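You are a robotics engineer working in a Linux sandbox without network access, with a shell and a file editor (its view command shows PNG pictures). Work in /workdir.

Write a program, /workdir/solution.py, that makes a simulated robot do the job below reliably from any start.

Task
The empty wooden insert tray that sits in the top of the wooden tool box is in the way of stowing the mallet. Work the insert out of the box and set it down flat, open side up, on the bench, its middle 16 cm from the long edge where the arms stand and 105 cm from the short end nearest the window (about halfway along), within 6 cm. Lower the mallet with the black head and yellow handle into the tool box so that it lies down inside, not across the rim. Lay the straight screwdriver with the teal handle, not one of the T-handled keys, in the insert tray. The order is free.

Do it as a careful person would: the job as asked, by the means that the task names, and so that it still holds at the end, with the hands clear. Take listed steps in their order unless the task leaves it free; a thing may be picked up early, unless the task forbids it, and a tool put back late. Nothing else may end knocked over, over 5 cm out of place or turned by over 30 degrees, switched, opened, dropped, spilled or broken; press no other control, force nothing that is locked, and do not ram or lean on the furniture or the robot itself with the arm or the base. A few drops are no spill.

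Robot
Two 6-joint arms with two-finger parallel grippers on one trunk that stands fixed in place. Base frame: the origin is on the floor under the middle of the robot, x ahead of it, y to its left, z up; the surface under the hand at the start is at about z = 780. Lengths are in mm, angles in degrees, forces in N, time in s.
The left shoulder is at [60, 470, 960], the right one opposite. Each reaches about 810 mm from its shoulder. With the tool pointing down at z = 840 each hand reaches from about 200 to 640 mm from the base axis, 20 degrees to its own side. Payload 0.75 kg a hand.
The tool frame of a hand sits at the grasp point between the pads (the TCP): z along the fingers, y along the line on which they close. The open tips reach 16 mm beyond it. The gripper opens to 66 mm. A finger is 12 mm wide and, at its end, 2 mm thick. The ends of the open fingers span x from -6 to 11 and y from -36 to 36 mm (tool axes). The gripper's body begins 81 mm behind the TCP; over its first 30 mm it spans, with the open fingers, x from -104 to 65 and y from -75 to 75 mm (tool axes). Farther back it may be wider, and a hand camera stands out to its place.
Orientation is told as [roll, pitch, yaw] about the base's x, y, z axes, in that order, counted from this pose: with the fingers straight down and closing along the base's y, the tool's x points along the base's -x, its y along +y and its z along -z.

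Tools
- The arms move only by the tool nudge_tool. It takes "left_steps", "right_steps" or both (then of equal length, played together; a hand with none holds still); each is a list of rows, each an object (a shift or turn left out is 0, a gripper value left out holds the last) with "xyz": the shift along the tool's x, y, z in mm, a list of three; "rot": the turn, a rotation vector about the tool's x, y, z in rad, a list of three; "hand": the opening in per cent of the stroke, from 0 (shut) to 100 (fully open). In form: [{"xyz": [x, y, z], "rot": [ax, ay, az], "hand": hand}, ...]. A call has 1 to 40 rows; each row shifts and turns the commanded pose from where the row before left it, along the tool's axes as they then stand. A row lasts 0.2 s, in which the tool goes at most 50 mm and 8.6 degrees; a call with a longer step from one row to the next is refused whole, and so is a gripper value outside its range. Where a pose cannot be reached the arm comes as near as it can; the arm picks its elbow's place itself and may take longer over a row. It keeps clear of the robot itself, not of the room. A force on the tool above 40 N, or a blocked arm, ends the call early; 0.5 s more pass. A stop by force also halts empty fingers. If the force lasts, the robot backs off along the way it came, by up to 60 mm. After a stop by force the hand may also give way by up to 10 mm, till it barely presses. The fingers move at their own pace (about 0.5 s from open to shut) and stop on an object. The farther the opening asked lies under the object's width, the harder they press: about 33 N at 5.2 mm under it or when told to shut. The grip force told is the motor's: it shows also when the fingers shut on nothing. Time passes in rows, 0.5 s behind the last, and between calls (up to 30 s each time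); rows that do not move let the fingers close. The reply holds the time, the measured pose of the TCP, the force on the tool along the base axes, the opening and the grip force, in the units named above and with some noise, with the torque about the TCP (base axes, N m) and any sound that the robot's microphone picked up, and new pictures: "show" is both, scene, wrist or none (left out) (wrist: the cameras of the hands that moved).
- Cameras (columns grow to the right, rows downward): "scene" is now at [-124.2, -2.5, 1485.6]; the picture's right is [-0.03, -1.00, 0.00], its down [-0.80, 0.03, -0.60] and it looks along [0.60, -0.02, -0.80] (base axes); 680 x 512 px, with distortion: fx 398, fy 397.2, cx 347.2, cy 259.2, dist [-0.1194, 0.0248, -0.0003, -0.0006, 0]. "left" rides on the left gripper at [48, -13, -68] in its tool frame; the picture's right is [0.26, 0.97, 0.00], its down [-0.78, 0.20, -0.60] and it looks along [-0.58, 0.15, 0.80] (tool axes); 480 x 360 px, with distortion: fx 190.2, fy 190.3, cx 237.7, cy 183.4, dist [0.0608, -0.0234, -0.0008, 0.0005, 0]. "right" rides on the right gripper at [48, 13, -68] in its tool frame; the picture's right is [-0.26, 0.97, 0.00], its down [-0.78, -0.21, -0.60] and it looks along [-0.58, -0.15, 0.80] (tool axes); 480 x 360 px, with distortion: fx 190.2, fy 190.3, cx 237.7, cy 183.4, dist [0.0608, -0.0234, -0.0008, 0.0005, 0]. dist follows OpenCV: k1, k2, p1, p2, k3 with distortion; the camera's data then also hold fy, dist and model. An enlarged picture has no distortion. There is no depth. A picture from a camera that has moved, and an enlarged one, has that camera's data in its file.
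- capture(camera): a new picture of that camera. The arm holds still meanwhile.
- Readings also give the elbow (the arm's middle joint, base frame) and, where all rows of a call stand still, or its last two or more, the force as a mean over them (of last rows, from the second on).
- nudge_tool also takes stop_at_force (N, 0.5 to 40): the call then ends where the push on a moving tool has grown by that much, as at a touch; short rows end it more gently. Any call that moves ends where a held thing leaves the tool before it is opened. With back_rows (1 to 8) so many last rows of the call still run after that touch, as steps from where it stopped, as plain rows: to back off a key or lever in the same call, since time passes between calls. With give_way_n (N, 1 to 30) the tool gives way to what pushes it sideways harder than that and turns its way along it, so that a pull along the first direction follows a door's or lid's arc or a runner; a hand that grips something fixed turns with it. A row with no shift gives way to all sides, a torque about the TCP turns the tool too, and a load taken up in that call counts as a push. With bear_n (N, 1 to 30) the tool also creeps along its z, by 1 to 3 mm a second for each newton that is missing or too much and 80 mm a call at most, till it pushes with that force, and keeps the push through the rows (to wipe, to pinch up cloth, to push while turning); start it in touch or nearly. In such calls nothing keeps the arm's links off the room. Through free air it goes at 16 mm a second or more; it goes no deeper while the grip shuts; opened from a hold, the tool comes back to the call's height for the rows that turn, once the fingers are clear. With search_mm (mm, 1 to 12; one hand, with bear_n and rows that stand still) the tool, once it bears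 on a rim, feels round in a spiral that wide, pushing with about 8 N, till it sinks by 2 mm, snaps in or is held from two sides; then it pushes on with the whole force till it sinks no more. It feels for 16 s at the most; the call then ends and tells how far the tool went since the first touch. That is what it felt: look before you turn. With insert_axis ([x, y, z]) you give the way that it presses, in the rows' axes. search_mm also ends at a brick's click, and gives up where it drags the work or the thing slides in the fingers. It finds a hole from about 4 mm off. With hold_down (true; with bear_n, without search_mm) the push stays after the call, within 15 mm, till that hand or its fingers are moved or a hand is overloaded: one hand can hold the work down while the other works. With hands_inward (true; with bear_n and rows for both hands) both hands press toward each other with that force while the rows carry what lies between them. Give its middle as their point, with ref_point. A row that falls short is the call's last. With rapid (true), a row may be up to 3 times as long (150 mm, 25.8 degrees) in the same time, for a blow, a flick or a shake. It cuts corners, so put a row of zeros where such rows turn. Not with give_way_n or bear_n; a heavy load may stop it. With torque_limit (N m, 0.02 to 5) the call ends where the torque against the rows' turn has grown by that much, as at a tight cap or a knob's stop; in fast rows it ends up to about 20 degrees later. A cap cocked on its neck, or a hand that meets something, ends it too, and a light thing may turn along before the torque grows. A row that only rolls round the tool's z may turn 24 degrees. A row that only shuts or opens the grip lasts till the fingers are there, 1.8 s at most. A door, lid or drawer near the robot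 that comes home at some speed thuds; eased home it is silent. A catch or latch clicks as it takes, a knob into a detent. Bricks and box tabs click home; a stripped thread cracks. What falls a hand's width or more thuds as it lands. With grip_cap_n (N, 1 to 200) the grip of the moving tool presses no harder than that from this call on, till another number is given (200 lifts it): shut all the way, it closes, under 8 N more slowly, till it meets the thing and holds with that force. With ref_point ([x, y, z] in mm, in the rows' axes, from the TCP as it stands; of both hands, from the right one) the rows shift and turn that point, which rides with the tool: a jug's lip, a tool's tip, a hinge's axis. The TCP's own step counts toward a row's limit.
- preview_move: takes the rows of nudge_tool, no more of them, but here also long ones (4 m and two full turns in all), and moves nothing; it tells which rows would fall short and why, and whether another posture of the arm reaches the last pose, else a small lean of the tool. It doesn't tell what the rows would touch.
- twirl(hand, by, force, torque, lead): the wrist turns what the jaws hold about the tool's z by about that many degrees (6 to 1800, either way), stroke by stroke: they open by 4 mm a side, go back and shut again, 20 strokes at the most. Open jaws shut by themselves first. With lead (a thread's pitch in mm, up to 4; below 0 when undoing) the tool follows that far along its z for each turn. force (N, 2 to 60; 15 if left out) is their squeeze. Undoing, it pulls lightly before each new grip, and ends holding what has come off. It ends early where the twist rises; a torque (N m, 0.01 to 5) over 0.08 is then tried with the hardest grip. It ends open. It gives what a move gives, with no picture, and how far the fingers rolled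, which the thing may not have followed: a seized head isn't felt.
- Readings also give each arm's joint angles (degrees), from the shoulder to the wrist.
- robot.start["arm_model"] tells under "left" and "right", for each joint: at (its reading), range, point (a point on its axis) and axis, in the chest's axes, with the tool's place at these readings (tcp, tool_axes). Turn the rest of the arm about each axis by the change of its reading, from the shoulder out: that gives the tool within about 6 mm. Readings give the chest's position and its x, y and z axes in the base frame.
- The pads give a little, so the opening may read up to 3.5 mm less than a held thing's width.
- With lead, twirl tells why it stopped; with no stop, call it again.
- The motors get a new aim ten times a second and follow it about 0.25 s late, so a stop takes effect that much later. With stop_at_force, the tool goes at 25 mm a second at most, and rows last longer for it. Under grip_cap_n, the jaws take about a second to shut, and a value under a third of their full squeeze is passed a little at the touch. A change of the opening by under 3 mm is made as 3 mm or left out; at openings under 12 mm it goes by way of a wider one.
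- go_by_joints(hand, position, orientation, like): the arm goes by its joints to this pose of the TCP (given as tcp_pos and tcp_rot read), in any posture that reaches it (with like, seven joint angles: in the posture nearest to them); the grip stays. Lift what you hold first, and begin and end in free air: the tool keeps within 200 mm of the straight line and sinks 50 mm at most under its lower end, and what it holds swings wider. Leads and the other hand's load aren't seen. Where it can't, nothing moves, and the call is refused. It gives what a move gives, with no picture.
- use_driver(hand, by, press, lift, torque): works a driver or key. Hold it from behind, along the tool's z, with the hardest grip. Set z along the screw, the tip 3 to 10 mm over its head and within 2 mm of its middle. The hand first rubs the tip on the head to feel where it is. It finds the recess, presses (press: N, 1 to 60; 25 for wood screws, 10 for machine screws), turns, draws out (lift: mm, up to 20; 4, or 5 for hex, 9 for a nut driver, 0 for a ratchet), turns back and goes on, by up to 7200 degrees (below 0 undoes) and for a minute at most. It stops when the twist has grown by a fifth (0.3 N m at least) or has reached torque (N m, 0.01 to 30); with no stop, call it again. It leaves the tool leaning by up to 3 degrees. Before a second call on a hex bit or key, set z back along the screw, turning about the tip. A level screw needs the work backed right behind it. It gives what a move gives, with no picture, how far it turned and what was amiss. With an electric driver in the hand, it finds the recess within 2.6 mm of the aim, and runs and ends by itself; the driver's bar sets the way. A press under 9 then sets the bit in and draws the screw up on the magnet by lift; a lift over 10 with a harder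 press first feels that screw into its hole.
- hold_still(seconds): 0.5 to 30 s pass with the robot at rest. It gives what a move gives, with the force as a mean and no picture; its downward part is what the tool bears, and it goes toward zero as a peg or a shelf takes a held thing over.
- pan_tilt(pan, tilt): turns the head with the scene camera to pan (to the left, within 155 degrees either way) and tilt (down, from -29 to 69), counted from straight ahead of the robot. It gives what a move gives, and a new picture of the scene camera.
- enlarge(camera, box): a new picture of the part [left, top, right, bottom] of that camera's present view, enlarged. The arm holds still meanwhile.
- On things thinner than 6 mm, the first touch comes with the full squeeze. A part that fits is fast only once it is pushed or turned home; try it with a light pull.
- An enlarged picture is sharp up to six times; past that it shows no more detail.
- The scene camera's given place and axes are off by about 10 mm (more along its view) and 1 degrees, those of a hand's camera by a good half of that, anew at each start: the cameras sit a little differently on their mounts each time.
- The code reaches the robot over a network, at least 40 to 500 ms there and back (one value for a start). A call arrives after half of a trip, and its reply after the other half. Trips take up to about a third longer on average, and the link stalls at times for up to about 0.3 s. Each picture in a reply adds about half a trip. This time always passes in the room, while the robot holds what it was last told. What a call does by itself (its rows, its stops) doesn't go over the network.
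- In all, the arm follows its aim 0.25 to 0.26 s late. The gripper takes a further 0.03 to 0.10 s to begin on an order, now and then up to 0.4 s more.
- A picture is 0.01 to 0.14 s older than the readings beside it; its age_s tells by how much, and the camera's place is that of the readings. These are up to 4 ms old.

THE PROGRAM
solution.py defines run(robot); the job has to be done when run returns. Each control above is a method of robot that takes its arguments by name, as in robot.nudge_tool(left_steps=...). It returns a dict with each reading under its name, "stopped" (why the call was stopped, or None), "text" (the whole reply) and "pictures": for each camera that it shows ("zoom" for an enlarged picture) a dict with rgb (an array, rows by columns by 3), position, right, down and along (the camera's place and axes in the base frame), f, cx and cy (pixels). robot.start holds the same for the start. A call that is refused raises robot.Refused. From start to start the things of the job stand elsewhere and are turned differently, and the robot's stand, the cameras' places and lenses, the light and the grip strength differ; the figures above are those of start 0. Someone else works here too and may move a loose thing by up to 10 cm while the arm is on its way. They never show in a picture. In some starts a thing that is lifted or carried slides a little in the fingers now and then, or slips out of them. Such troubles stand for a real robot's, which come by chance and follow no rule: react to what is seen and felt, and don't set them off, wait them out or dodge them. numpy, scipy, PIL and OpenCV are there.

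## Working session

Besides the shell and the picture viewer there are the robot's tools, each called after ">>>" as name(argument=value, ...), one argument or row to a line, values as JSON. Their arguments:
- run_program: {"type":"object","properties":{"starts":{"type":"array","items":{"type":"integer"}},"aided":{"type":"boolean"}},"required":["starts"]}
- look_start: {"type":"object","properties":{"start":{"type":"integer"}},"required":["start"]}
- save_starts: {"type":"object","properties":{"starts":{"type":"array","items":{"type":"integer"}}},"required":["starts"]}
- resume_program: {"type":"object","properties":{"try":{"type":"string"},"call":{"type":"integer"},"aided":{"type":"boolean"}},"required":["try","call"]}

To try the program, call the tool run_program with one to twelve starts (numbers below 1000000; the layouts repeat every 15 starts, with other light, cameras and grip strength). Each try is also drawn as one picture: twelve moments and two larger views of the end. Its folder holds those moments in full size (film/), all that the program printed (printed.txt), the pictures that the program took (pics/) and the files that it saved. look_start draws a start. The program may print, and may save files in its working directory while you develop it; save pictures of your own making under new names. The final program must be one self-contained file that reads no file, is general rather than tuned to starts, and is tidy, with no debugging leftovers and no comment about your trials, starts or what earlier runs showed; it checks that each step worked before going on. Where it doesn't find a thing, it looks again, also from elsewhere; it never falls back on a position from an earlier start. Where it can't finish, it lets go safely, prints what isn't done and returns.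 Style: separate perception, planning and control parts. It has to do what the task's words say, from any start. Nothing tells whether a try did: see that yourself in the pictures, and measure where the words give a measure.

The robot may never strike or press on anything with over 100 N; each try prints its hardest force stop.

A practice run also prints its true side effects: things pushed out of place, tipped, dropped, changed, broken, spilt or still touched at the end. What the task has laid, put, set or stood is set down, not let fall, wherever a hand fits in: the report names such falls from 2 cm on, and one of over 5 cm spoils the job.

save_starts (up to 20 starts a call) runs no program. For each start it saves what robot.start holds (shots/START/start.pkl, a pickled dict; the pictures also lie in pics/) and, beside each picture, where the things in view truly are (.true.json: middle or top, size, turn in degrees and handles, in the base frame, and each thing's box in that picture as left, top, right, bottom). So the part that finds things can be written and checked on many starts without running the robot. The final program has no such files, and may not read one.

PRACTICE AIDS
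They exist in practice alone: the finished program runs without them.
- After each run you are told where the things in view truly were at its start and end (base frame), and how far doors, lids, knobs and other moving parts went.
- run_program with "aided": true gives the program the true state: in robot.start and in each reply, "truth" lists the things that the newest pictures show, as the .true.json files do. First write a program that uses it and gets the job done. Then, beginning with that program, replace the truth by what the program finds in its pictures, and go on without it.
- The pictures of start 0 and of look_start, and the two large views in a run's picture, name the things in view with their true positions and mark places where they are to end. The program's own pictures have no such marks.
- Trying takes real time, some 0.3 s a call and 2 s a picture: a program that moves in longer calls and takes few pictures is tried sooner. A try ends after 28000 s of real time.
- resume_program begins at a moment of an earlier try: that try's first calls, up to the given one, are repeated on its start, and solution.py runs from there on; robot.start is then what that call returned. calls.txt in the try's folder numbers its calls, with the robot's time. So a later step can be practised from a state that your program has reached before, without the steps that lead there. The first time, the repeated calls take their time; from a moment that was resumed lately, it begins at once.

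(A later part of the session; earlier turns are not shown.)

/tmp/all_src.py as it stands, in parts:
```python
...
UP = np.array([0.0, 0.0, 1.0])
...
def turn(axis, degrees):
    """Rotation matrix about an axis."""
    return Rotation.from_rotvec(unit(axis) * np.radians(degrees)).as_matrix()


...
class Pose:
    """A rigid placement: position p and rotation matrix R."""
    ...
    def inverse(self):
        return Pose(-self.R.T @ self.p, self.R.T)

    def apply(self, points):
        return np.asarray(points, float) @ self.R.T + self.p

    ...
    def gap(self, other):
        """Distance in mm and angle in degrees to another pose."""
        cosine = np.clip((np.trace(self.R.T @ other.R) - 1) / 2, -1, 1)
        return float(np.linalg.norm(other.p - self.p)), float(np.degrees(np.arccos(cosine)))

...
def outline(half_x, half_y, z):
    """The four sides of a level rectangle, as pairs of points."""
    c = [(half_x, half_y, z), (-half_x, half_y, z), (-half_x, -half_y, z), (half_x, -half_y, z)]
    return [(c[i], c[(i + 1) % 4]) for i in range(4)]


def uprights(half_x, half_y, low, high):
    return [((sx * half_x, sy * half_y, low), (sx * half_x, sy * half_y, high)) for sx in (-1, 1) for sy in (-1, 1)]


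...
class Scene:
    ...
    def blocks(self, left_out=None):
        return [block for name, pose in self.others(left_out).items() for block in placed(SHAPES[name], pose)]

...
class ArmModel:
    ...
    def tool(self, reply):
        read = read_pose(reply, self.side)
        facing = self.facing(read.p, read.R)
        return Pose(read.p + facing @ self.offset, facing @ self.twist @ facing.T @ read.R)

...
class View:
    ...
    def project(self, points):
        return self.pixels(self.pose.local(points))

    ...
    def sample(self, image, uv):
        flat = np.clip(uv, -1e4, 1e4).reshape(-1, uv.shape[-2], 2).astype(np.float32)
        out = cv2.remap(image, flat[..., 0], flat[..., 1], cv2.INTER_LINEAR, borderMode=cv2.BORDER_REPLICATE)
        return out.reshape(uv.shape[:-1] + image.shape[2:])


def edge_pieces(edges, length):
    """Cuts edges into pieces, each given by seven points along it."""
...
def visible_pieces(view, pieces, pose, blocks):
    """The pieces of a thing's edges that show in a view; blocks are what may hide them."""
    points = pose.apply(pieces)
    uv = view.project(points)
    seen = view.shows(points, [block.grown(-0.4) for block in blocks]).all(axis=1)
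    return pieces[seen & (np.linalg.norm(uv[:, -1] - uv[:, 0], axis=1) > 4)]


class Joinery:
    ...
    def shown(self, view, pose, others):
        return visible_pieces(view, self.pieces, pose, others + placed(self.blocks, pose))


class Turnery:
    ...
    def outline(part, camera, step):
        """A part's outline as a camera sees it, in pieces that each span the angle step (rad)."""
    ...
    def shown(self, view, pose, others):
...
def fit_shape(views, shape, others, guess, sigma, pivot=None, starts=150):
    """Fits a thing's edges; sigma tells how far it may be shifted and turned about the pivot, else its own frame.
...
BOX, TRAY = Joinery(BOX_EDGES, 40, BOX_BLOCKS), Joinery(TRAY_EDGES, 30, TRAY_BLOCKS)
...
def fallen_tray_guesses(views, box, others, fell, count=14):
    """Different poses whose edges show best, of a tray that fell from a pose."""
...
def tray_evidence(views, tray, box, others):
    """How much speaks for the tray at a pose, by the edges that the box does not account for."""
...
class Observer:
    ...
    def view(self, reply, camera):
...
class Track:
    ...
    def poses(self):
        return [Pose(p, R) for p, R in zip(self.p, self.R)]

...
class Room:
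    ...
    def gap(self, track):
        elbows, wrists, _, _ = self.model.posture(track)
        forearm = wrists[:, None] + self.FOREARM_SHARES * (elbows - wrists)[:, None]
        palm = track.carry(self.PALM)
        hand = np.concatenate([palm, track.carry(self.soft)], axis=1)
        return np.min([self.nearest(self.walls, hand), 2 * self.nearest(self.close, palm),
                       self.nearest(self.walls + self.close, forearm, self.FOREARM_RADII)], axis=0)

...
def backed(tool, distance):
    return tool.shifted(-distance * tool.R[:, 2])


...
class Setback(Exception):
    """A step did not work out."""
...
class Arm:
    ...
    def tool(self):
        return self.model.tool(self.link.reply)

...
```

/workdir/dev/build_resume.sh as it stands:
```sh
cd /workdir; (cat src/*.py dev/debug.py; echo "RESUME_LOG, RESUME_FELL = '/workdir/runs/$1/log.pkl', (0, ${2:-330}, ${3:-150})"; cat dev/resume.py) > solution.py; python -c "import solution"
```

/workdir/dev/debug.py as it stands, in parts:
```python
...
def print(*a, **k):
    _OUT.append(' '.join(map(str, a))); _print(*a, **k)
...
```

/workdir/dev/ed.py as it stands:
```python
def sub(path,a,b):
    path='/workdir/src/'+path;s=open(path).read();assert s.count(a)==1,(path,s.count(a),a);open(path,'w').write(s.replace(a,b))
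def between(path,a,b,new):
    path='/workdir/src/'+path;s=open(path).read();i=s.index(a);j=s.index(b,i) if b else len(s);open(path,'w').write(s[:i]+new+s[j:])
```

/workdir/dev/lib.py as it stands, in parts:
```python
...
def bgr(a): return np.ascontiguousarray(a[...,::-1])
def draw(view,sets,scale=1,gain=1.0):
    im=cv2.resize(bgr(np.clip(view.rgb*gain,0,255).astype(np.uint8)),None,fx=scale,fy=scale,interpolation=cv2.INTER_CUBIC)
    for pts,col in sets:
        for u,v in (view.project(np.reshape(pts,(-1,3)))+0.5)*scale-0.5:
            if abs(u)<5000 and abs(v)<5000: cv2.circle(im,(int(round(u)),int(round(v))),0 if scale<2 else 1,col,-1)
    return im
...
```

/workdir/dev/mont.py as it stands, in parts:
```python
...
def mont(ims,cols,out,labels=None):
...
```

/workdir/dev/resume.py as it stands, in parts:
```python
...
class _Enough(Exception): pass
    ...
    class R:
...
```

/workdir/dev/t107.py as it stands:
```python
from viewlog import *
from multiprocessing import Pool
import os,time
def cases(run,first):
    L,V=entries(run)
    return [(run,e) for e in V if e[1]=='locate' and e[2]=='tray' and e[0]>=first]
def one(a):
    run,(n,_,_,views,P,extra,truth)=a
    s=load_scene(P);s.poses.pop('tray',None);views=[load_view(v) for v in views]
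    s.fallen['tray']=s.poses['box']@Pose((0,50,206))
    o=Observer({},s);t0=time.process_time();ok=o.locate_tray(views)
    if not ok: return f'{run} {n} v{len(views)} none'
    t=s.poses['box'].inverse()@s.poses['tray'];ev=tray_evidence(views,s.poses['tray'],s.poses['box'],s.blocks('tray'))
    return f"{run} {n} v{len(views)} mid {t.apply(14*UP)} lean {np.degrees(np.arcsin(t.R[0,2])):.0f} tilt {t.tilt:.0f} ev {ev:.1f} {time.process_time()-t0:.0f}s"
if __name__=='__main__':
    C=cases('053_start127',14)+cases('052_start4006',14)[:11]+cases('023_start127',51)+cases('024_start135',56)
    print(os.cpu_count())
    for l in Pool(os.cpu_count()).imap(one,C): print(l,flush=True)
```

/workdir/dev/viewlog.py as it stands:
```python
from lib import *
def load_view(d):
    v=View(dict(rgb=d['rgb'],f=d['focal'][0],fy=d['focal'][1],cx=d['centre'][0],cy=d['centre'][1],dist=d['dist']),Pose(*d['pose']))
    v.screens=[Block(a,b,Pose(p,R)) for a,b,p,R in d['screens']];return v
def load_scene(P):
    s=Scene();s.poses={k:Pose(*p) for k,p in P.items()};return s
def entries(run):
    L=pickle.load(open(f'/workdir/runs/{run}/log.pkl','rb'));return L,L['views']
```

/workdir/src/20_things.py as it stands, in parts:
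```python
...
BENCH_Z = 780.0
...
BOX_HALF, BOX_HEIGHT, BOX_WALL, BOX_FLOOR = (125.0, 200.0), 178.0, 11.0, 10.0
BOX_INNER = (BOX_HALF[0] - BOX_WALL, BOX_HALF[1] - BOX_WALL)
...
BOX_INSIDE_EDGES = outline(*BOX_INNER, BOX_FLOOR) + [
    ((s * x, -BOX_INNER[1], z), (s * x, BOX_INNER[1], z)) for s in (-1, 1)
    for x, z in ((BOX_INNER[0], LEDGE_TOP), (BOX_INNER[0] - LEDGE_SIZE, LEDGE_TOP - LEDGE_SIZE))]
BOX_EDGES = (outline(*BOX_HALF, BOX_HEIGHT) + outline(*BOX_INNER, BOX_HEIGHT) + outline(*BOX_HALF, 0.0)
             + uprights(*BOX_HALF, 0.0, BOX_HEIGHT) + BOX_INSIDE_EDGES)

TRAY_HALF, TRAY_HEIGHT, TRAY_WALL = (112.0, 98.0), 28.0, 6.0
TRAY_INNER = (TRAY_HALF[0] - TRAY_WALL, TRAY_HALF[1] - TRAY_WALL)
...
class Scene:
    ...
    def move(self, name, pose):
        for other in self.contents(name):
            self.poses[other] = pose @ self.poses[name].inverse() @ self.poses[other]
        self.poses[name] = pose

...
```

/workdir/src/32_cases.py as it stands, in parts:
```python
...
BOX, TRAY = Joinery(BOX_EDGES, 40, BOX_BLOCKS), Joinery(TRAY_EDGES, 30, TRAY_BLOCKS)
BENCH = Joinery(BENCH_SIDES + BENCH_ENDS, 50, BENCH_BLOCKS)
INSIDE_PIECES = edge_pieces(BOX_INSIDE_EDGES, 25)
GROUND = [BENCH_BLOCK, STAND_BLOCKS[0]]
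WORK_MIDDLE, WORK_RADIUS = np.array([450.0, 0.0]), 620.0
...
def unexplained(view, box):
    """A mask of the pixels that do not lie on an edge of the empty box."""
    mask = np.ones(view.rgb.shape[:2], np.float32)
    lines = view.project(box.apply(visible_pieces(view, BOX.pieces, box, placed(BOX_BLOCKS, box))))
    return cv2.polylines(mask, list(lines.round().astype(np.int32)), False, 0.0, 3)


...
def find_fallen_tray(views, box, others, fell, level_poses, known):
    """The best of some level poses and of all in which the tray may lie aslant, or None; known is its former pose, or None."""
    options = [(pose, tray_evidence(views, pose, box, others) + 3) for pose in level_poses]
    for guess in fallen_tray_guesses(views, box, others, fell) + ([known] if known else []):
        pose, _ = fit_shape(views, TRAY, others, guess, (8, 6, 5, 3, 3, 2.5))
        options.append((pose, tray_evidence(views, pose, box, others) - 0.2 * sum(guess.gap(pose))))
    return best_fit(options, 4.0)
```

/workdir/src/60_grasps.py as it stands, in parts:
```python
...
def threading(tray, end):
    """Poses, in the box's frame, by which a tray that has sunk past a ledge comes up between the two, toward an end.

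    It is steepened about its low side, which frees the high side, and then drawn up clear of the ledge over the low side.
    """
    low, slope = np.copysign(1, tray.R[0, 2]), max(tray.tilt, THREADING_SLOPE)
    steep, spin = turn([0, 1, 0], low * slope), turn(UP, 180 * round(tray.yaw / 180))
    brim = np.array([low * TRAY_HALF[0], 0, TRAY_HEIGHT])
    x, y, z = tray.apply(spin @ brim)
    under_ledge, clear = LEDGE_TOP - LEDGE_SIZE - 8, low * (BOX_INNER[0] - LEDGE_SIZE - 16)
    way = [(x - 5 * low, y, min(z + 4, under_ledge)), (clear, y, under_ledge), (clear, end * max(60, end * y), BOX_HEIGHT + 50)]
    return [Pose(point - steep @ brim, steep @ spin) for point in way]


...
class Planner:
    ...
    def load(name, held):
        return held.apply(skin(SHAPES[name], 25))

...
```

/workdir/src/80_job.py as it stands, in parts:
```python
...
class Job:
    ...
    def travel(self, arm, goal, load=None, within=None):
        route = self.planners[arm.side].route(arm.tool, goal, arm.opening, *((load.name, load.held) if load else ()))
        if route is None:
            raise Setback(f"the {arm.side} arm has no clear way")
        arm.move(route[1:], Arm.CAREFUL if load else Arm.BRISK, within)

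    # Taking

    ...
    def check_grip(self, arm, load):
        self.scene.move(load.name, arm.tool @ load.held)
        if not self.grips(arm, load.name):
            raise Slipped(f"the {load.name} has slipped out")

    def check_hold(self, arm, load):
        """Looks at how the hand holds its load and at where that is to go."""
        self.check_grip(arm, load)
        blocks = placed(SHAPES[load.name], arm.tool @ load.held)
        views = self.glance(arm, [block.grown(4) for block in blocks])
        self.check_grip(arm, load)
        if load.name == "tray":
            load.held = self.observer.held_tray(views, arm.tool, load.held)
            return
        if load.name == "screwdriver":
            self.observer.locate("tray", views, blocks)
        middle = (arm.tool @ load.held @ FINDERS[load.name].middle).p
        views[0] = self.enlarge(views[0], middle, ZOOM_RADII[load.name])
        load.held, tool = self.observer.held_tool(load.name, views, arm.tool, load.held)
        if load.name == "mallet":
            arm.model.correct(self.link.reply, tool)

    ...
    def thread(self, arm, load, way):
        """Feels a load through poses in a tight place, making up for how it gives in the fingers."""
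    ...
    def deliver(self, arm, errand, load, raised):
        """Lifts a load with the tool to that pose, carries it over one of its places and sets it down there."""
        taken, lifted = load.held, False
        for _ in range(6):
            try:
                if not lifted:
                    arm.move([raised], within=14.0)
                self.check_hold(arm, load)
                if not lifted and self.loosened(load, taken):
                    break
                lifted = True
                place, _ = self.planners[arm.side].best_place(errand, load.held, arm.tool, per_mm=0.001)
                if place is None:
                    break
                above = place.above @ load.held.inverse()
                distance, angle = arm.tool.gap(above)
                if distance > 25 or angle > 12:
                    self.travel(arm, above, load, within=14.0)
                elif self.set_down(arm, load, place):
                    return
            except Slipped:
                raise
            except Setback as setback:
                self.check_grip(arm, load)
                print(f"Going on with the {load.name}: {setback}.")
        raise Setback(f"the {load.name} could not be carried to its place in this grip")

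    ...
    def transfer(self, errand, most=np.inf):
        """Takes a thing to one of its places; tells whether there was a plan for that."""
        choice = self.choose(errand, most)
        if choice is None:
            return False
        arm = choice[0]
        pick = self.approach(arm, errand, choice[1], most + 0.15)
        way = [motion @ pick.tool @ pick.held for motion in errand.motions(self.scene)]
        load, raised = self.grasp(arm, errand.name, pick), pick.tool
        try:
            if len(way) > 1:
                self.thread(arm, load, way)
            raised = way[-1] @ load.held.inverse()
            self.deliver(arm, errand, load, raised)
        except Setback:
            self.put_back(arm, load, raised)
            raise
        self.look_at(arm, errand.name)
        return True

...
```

View /workdir/view/m.png

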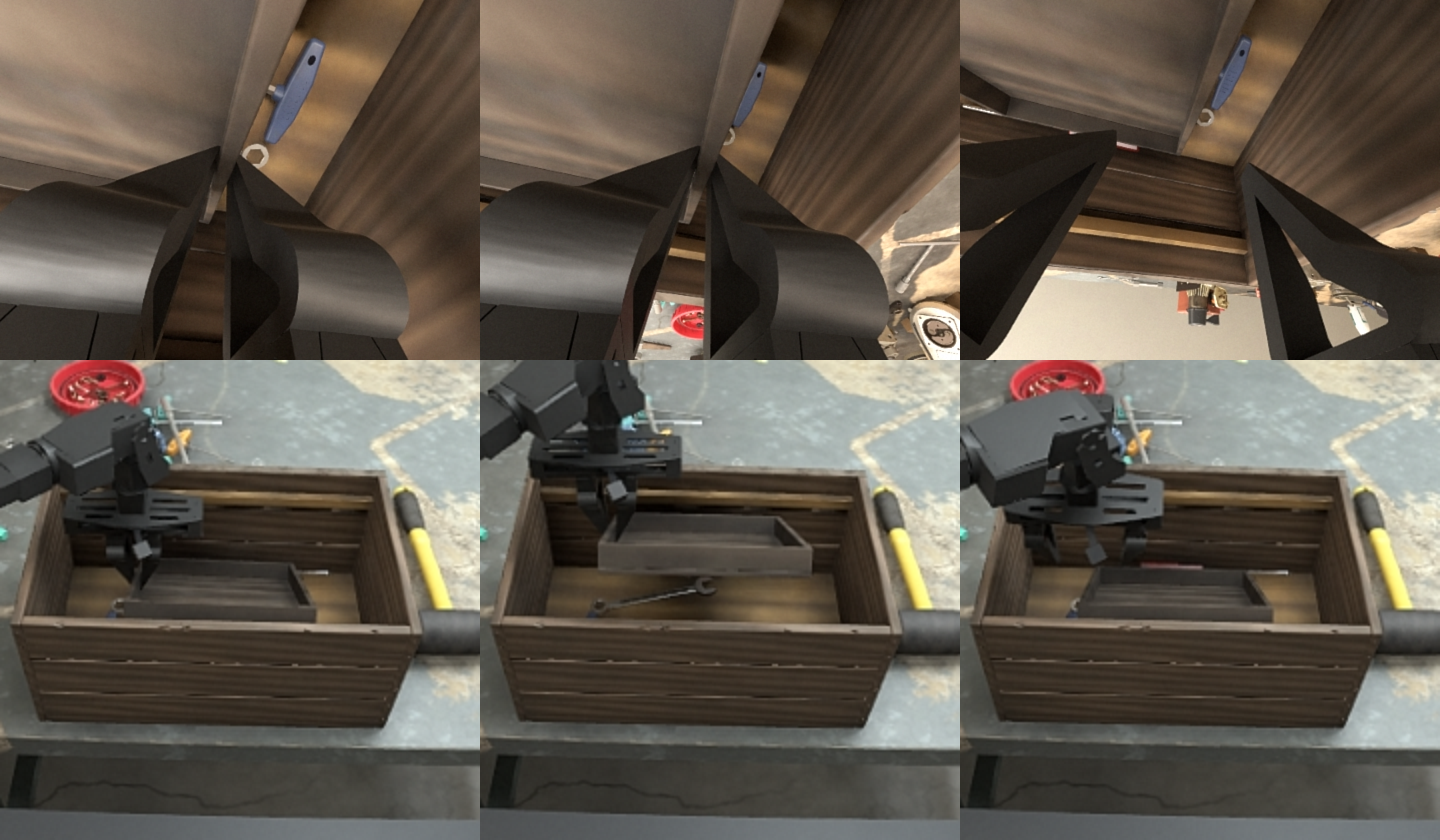

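```bash
cd /workdir/dev; cat > t108.py <<'EOF'
from viewlog import *
L,V=entries('055_start127')
ims=[]
for e in V:
    n,kind,name,views,P,extra,truth=e
    if name!='tray' or n<63: continue
    s=load_scene(P);views=[load_view(v) for v in views];box=s.poses['box'];others=s.blocks('tray')
    true=box@Pose((-9,2,94),turn([0,1,0],40))@Pose(-14*UP)
    opts=[]
    for g in fallen_tray_guesses(views,box,others,box@Pose((0,0,100)))+[true,s.poses.get('tray',true)]:
        p,sc=fit_shape(views,TRAY,others,g,(8,6,5,3,3,2.5));t=box.inverse()@p
        opts.append((tray_evidence(views,p,box,others)-0.2*sum(g.gap(p)),p,[round(float(tray_evidence([v],p,box,others)),1) for v in views],sc,t))
    print(n)
    for o in sorted(opts[:-2],key=lambda o:-o[0])[:3]+opts[-2:]: print('  ',round(o[0],1),o[2],o[3] and round(o[3],2),o[4].apply(14*UP),round(o[4].tilt),o[4].R[:2,2]*10)
    best=max(opts,key=lambda o:o[0])[1];tp=opts[-2][1]
    for v in views:
        im=draw(v,[(best.apply(TRAY.shown(v,best,others)),(0,0,255)),(tp.apply(TRAY.shown(v,tp,others)),(0,255,0))],2,1.4)
        ims.append(im[260:740,480:960] if im.shape[1]>1000 else cv2.resize(im,(640,480),interpolation=cv2.INTER_AREA))
mont(ims,3,'/workdir/view/m.png')
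EOF
python t108.py
```

```text
63
   7.5 [8.4] 0.79 [  8.4 -25.4 171.3] 43 [ 6.8 -0.5]
   6.9 [7.6] 0.8 [ 12.9 -46.  143.9] 44 [7.  0.1]
   4.3 [4.9] 0.83 [  8.   13.2 198.4] 40 [6.5 0. ]
   4.6 [5.5] 0.83 [-10.2   2.   94.5] 36 [5.9 0. ]
   4.6 [5.5] 0.83 [-10.2   2.   94.5] 36 [5.9 0. ]
68
   16.9 [5.4, 12.4] 0.79 [-8.   1.3 91.6] 36 [ 5.9 -0.1]
   13.0 [4.6, 13.6] 0.77 [-8.8  2.8 95.5] 37 [ 6. -0.]
   5.7 [4.5, 3.9] 0.68 [-13.5 -25.  183.7] 46 [ 7.2 -0.5]
   16.3 [5.4, 12.4] 0.79 [-8.   1.3 91.6] 36 [ 5.9 -0.1]
   3.3 [5.2, 0.6] 0.63 [  7.6 -28.6 165.4] 38 [ 6.2 -0. ]
71
   6.7 [5.6, 3.7] 0.76 [-13.4   0.6  97.6] 36 [ 5.9 -0. ]
   4.7 [6.4, -0.0] 0.73 [  7.8 -42.6 160.5] 39 [ 6.3 -0.4]
   4.6 [2.9, 3.5] 0.73 [  3.1  21.9 131.8] 40 [ 6.4 -0.4]
   9.1 [5.5, 4.6] 0.77 [-10.2   1.   94. ] 36 [ 5.9 -0.1]
   2.5 [1.5, 3.4] 0.73 [-16.9   2.1  91.9] 33 [ 5.4 -0. ]
```

View /workdir/view/m.png

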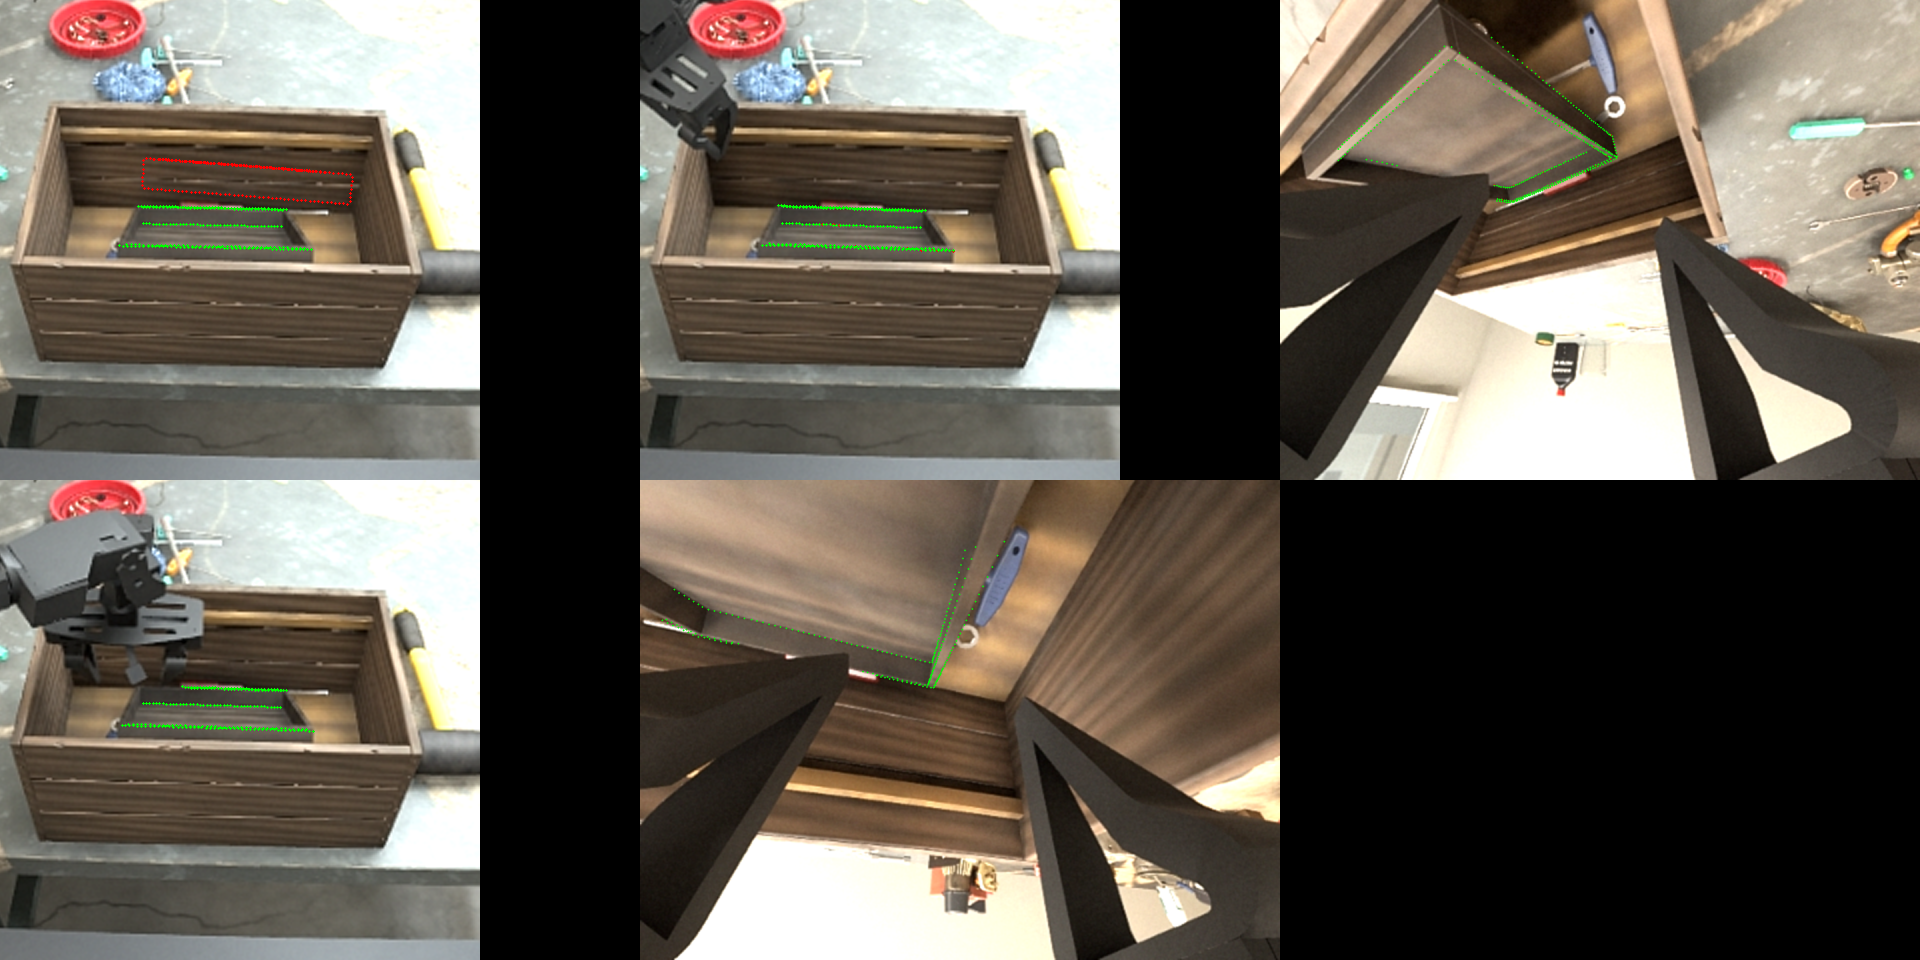

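```bash
cd /workdir/dev; cat > t109.py <<'EOF'
from viewlog import *
ims=[]
for run,n0 in (('055_start127',63),('052_start4006',107),('024_start135',56)):
    L,V=entries(run)
    e=[e for e in V if e[2]=='tray' and e[0]>=n0][0]
    s=load_scene(e[4]);v=load_view(e[3][0]);box=s.poses['box']
    z=np.arange(178,0,-0.5);y=np.arange(190,-190,-1.0)
    for x in (114,-125):
        P=np.dstack([np.full((len(z),len(y)),x),*np.meshgrid(y,z)])
        im=v.sample(v.rgb.astype(np.float32),v.project(box.apply(P)))
        ims.append(bgr(np.clip(im*1.8,0,255).astype(np.uint8)))
        g=im.mean(-1);d=np.abs(g-cv2.GaussianBlur(g,(0,0),8)).mean(axis=1)
        from scipy.signal import find_peaks
        print(run,x,[(z[i],round(float(d[i]),1)) for i in find_peaks(d,prominence=1.5)[0]])
mont(ims,4,'/workdir/view/m.png')
EOF
python t109.py
```

```text
055_start127 114 [(np.float64(173.5), 7.2), (np.float64(150.5), 18.6), (np.float64(145.0), 21.1), (np.float64(136.0), 9.6), (np.float64(129.5), 6.0), (np.float64(123.0), 13.1), (np.float64(116.0), 4.4), (np.float64(62.5), 8.4), (np.float64(15.0), 11.3), (np.float64(8.5), 8.7)]
055_start127 -125 [(np.float64(174.5), 7.4), (np.float64(121.0), 15.0), (np.float64(61.0), 11.3)]
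052_start4006 114 [(np.float64(173.0), 8.1), (np.float64(152.0), 11.8), (np.float64(145.0), 13.0), (np.float64(128.5), 5.0), (np.float64(122.0), 10.3), (np.float64(62.5), 7.7), (np.float64(12.0), 5.9)]
052_start4006 -125 [(np.float64(174.0), 6.4), (np.float64(120.5), 5.1), (np.float64(60.0), 3.7)]
024_start135 114 [(np.float64(175.0), 12.3), (np.float64(151.0), 19.3), (np.float64(145.0), 21.0), (np.float64(135.5), 12.5), (np.float64(126.0), 7.5), (np.float64(119.5), 12.2), (np.float64(116.0), 6.0), (np.float64(64.5), 6.3), (np.float64(61.0), 6.5), (np.float64(53.5), 4.1), (np.float64(27.5), 5.5), (np.float64(20.0), 5.4), (np.float64(12.0), 12.6), (np.float64(4.0), 12.2)]
024_start135 -125 [(np.float64(174.0), 7.0), (np.float64(125.5), 8.9), (np.float64(121.0), 19.1), (np.float64(61.0), 7.7)]
```

View /workdir/view/m.png

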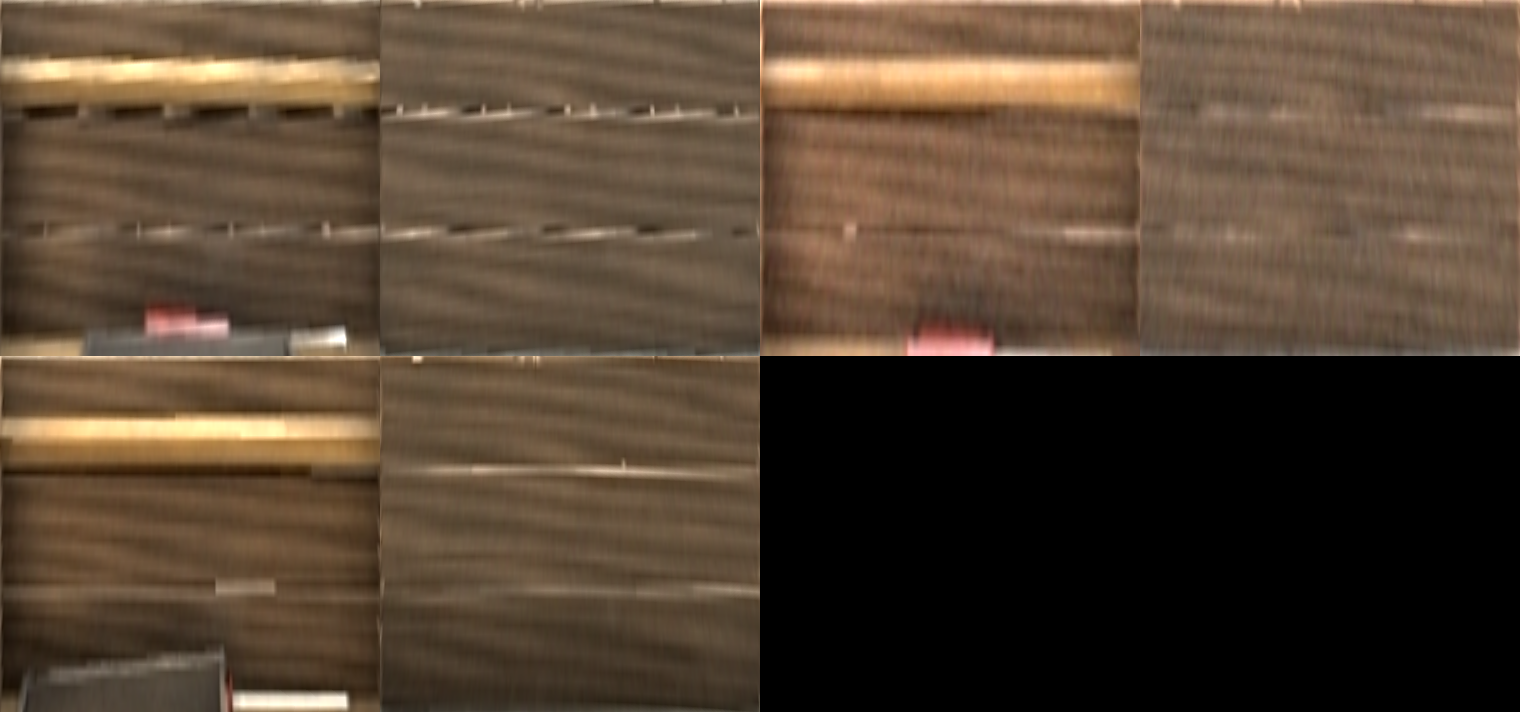

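```bash
cd /workdir; cat > /tmp/e.py <<'EOF'
import sys; sys.path.insert(0,'dev')
from ed import *
sub('20_things.py', '''             + uprights(*BOX_HALF, 0.0, BOX_HEIGHT) + BOX_INSIDE_EDGES)
''', '''             + uprights(*BOX_HALF, 0.0, BOX_HEIGHT) + BOX_INSIDE_EDGES)
BOX_SEAMS = [edge for half in (BOX_HALF, BOX_INNER) for z in (61.0, 121.0) for edge in outline(*half, z)]
''')
sub('32_cases.py', '''INSIDE_PIECES = edge_pieces(BOX_INSIDE_EDGES, 25)
''', '''INSIDE_PIECES, BOX_LINES = edge_pieces(BOX_INSIDE_EDGES, 25), edge_pieces(BOX_EDGES + BOX_SEAMS, 40)
''')
sub('32_cases.py', '''    """A mask of the pixels that do not lie on an edge of the empty box."""
    mask = np.ones(view.rgb.shape[:2], np.float32)
    lines = view.project(box.apply(visible_pieces(view, BOX.pieces,''', '''    """A mask of the pixels that do not lie on an edge or a seam of the empty box."""
    mask = np.ones(view.rgb.shape[:2], np.float32)
    lines = view.project(box.apply(visible_pieces(view, BOX_LINES,''')
sub('32_cases.py', '''    for guess in fallen_tray_guesses(views, box, others, fell) + ([known] if known else []):
        pose, _ = fit_shape(views, TRAY, others, guess, (8, 6, 5, 3, 3, 2.5))
''', '''    guesses = [(guess, 1.0) for guess in fallen_tray_guesses(views, box, others, fell)]
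    for guess, doubt in guesses + [(known, doubt) for doubt in (0.3, 0.6, 1.0) if known]:
        pose, _ = fit_shape(views, TRAY, others, guess, doubt * np.array([8, 6, 5, 3, 3, 2.5]))
''')
sub('80_job.py', '''            if len(way) > 1:
                self.thread(arm, load, way)
''', '''            self.thread(arm, load, way[:-1])
''')
sub('80_job.py', '''        taken, lifted = load.held, False
        for _ in range(6):''', '''        taken, lifted, stops = load.held, False, []
        for _ in range(6):''')
sub('80_job.py', '''                self.check_grip(arm, load)
                print(f"Going on with the {load.name}: {setback}.")
''', '''                self.check_grip(arm, load)
                stops.append(arm.tool)
                if sum(arm.tool.gap(stop)[0] < 12 for stop in stops) > 2:
                    break
                print(f"Going on with the {load.name}: {setback}.")
''')
sub('80_job.py', '''        if route is None:
            raise Setback(f"the {arm.side} arm has no clear way")
''', '''        if route is None:
            if load is None and arm.tool.p[2] < BENCH_Z + 1.5 * BOX_HEIGHT:
                arm.move([backed(arm.tool, 50.0)])
            raise Setback(f"the {arm.side} arm had no clear way")
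''')
sub('60_grasps.py', '''    way = [(x - 5 * low, y, min(z + 4, under_ledge)), (clear, y, under_ledge), (clear, end * max(60, end * y), BOX_HEIGHT + 50)]
''', '''    last = end * max(60, end * y)
    way = [(x - 5 * low, y, min(z + 4, under_ledge)), (clear, (y + last) / 2, under_ledge), (clear, last, BOX_HEIGHT + 50)]
''')
EOF
python /tmp/e.py; cd dev; sed -i "s/C=cases('053_start127',14)+/C=cases('055_start127',14)+cases('053_start127',14)[:9]+/" t107.py; timeout 570 python t107.py
```

```text
2
055_start127 14 v1 mid [ 24.8 -31.6 102.5] lean 46 tilt 46 ev 10.9 6s
055_start127 19 v2 mid [-3.1 -1.1 71. ] lean 23 tilt 23 ev 23.0 7s
055_start127 22 v2 mid [-4.7 -1.  70.3] lean 22 tilt 22 ev 15.4 7s
055_start127 63 v1 mid [  8.4 -25.4 171.3] lean 43 tilt 43 ev 8.6 5s
055_start127 68 v2 mid [-8.   1.3 91.6] lean 36 tilt 36 ev 17.8 7s
055_start127 71 v2 mid [-13.4   0.6  97.6] lean 36 tilt 36 ev 9.3 6s
053_start127 14 v1 mid [-2.3 77.5 68.2] lean 22 tilt 23 ev 11.4 5s
053_start127 20 v2 mid [-5.2 82.  64.7] lean 22 tilt 22 ev 13.8 6s
053_start127 22 v1 mid [ 23.6  23.4 103.7] lean 46 tilt 46 ev 10.1 5s
053_start127 28 v2 mid [-1.2 80.1 64.4] lean 21 tilt 21 ev 12.6 6s
053_start127 30 v1 mid [ 12.4  52.7 114.5] lean 46 tilt 46 ev 11.1 5s
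053_start127 36 v2 mid [-4.8 81.2 66.4] lean 22 tilt 22 ev 13.0 6s
053_start127 38 v1 mid [ 12.9  53.  114. ] lean 46 tilt 46 ev 11.1 5s
053_start127 44 v2 mid [  9.9  49.2 117. ] lean 46 tilt 46 ev 13.8 7s
053_start127 56 v1 mid [-2.3 77.3 69. ] lean 22 tilt 23 ev 11.6 5s
052_start4006 14 v1 mid [  0.6  74.  162. ] lean 0 tilt 0 ev 1.4 6s
052_start4006 26 v2 none
052_start4006 28 v1 mid [  0.6  74.3 162. ] lean 0 tilt 0 ev 1.3 6s
052_start4006 33 v2 mid [-0.3 67.6 94.5] lean -36 tilt 36 ev 10.8 7s
052_start4006 36 v2 mid [-3.5 68.3 96.5] lean -36 tilt 36 ev 8.6 7s
052_start4006 57 v1 none
052_start4006 62 v2 mid [ 1.1  8.9 94.5] lean -33 tilt 33 ev 8.5 7s
052_start4006 64 v2 mid [-6.1  8.6 90. ] lean -41 tilt 41 ev 7.5 8s
052_start4006 75 v1 none
052_start4006 79 v2 mid [ 7.   8.2 90.1] lean -33 tilt 33 ev 7.2 7s
052_start4006 105 v2 mid [  7.9 350.   14. ] lean 0 tilt 0 ev 7.4 6s
023_start127 51 v1 mid [ 24.   23.6 102.9] lean 46 tilt 46 ev 9.1 5s
023_start127 56 v2 mid [ 4.7 83.7 61.8] lean 22 tilt 22 ev 11.2 6s
023_start127 60 v2 mid [-2.  77.7 65.1] lean 22 tilt 22 ev 10.8 6s
023_start127 65 v2 mid [-3.9 83.7 85.3] lean 29 tilt 29 ev 14.0 7s
023_start127 77 v2 mid [-6.2 83.2 80.9] lean 27 tilt 27 ev 13.7 7s
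024_start135 56 v1 mid [-2.4 66.7 70.5] lean 24 tilt 24 ev 13.8 6s
024_start135 59 v2 mid [-6.2 67.3 73. ] lean 24 tilt 24 ev 26.7 10s
024_start135 63 v2 mid [-4.5 67.4 70.3] lean 23 tilt 23 ev 28.1 9s
```

```bash
cd /workdir; cat > /tmp/e.py <<'EOF'
import sys; sys.path.insert(0,'dev')
from ed import *
sub('20_things.py', '''BOX_SEAMS = [edge for half in (BOX_HALF, BOX_INNER) for z in (61.0, 121.0) for edge in outline(*half, z)]
''', '')
sub('32_cases.py', '''INSIDE_PIECES, BOX_LINES = edge_pieces(BOX_INSIDE_EDGES, 25), edge_pieces(BOX_EDGES + BOX_SEAMS, 40)
''','''INSIDE_PIECES = edge_pieces(BOX_INSIDE_EDGES, 25)
''')
sub('32_cases.py', ''' or a seam of the empty box."""
    mask = np.ones(view.rgb.shape[:2], np.float32)
    lines = view.project(box.apply(visible_pieces(view, BOX_LINES,''', ''' of the empty box."""
    mask = np.ones(view.rgb.shape[:2], np.float32)
    lines = view.project(box.apply(visible_pieces(view, BOX.pieces,''')
EOF
python /tmp/e.py; sh dev/build_resume.sh 023_start127 50 206
```

```text
(no output)
```

>>> resume_program(
  try="054_start127",
  call=85,
)

```text
start 127: the program ran to its end; ended at 545 s after 180 calls; force stops 1, the hardest at 47 N; side effects: none; picture: runs/056_start127/film.png
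truly, at the start (base frame, mm): tool tray middle [440.0, 69.0, 942.0], turned -90.0 degrees; stone workbench top [900.0, 340.0, 780.0], turned -90.0 degrees; rubber mallet middle [570.0, -310.0, 809.0], turned -177.0 degrees; wooden tool box middle [447.0, -20.0, 869.0], turned -90.0 degrees; teal screwdriver middle [636.0, 349.0, 789.0], turned 68.0 degrees; tool tray top [440.0, 69.0, 934.0], turned -90.0 degrees; long T-handle hex key middle [424.0, 50.0, 795.0], turned -96.0 degrees; 13 mm spanner middle [494.0, 34.0, 794.0], turned -78.0 degrees; long red screwdriver middle [535.0, -78.0, 800.0], turned -91.0 degrees
truly, at the end (base frame, mm): tool tray middle [446.0, 331.0, 794.0], turned 176.0 degrees; stone workbench top [900.0, 340.0, 780.0], turned -90.0 degrees; rubber mallet middle [570.0, -310.0, 809.0], turned -177.0 degrees; wooden tool box middle [447.0, -20.0, 869.0], turned -90.0 degrees; teal screwdriver middle [636.0, 349.0, 789.0], turned 68.0 degrees; tool tray top [446.0, 331.0, 786.0], turned 176.0 degrees; primer bulb middle [495.0, 787.0, 873.0], slid to -0.0 (shut 0.0, open 6.0); clutch rotor middle [525.0, 725.0, 840.0], turned to -0.0 degrees (shut 0.0, open 360.0)
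truly, parts that move: primer bulb slides from 0 (shut) to 6 (open) mm: -0 at the start, -0 to -0 on the way, -0 at the end; clutch rotor turns from 0 (shut) to 360 (open) degrees: -0 at the start, -0 to -0 on the way, -0 at the end; clutch drum turns from 0 (shut) to 360 (open) degrees: 0 at the start, 0 to 0 on the way, 0 at the end
Trying again: the tray has caught on something.
Trying again: the tray has caught on something.
Not done: practice ended early.
```

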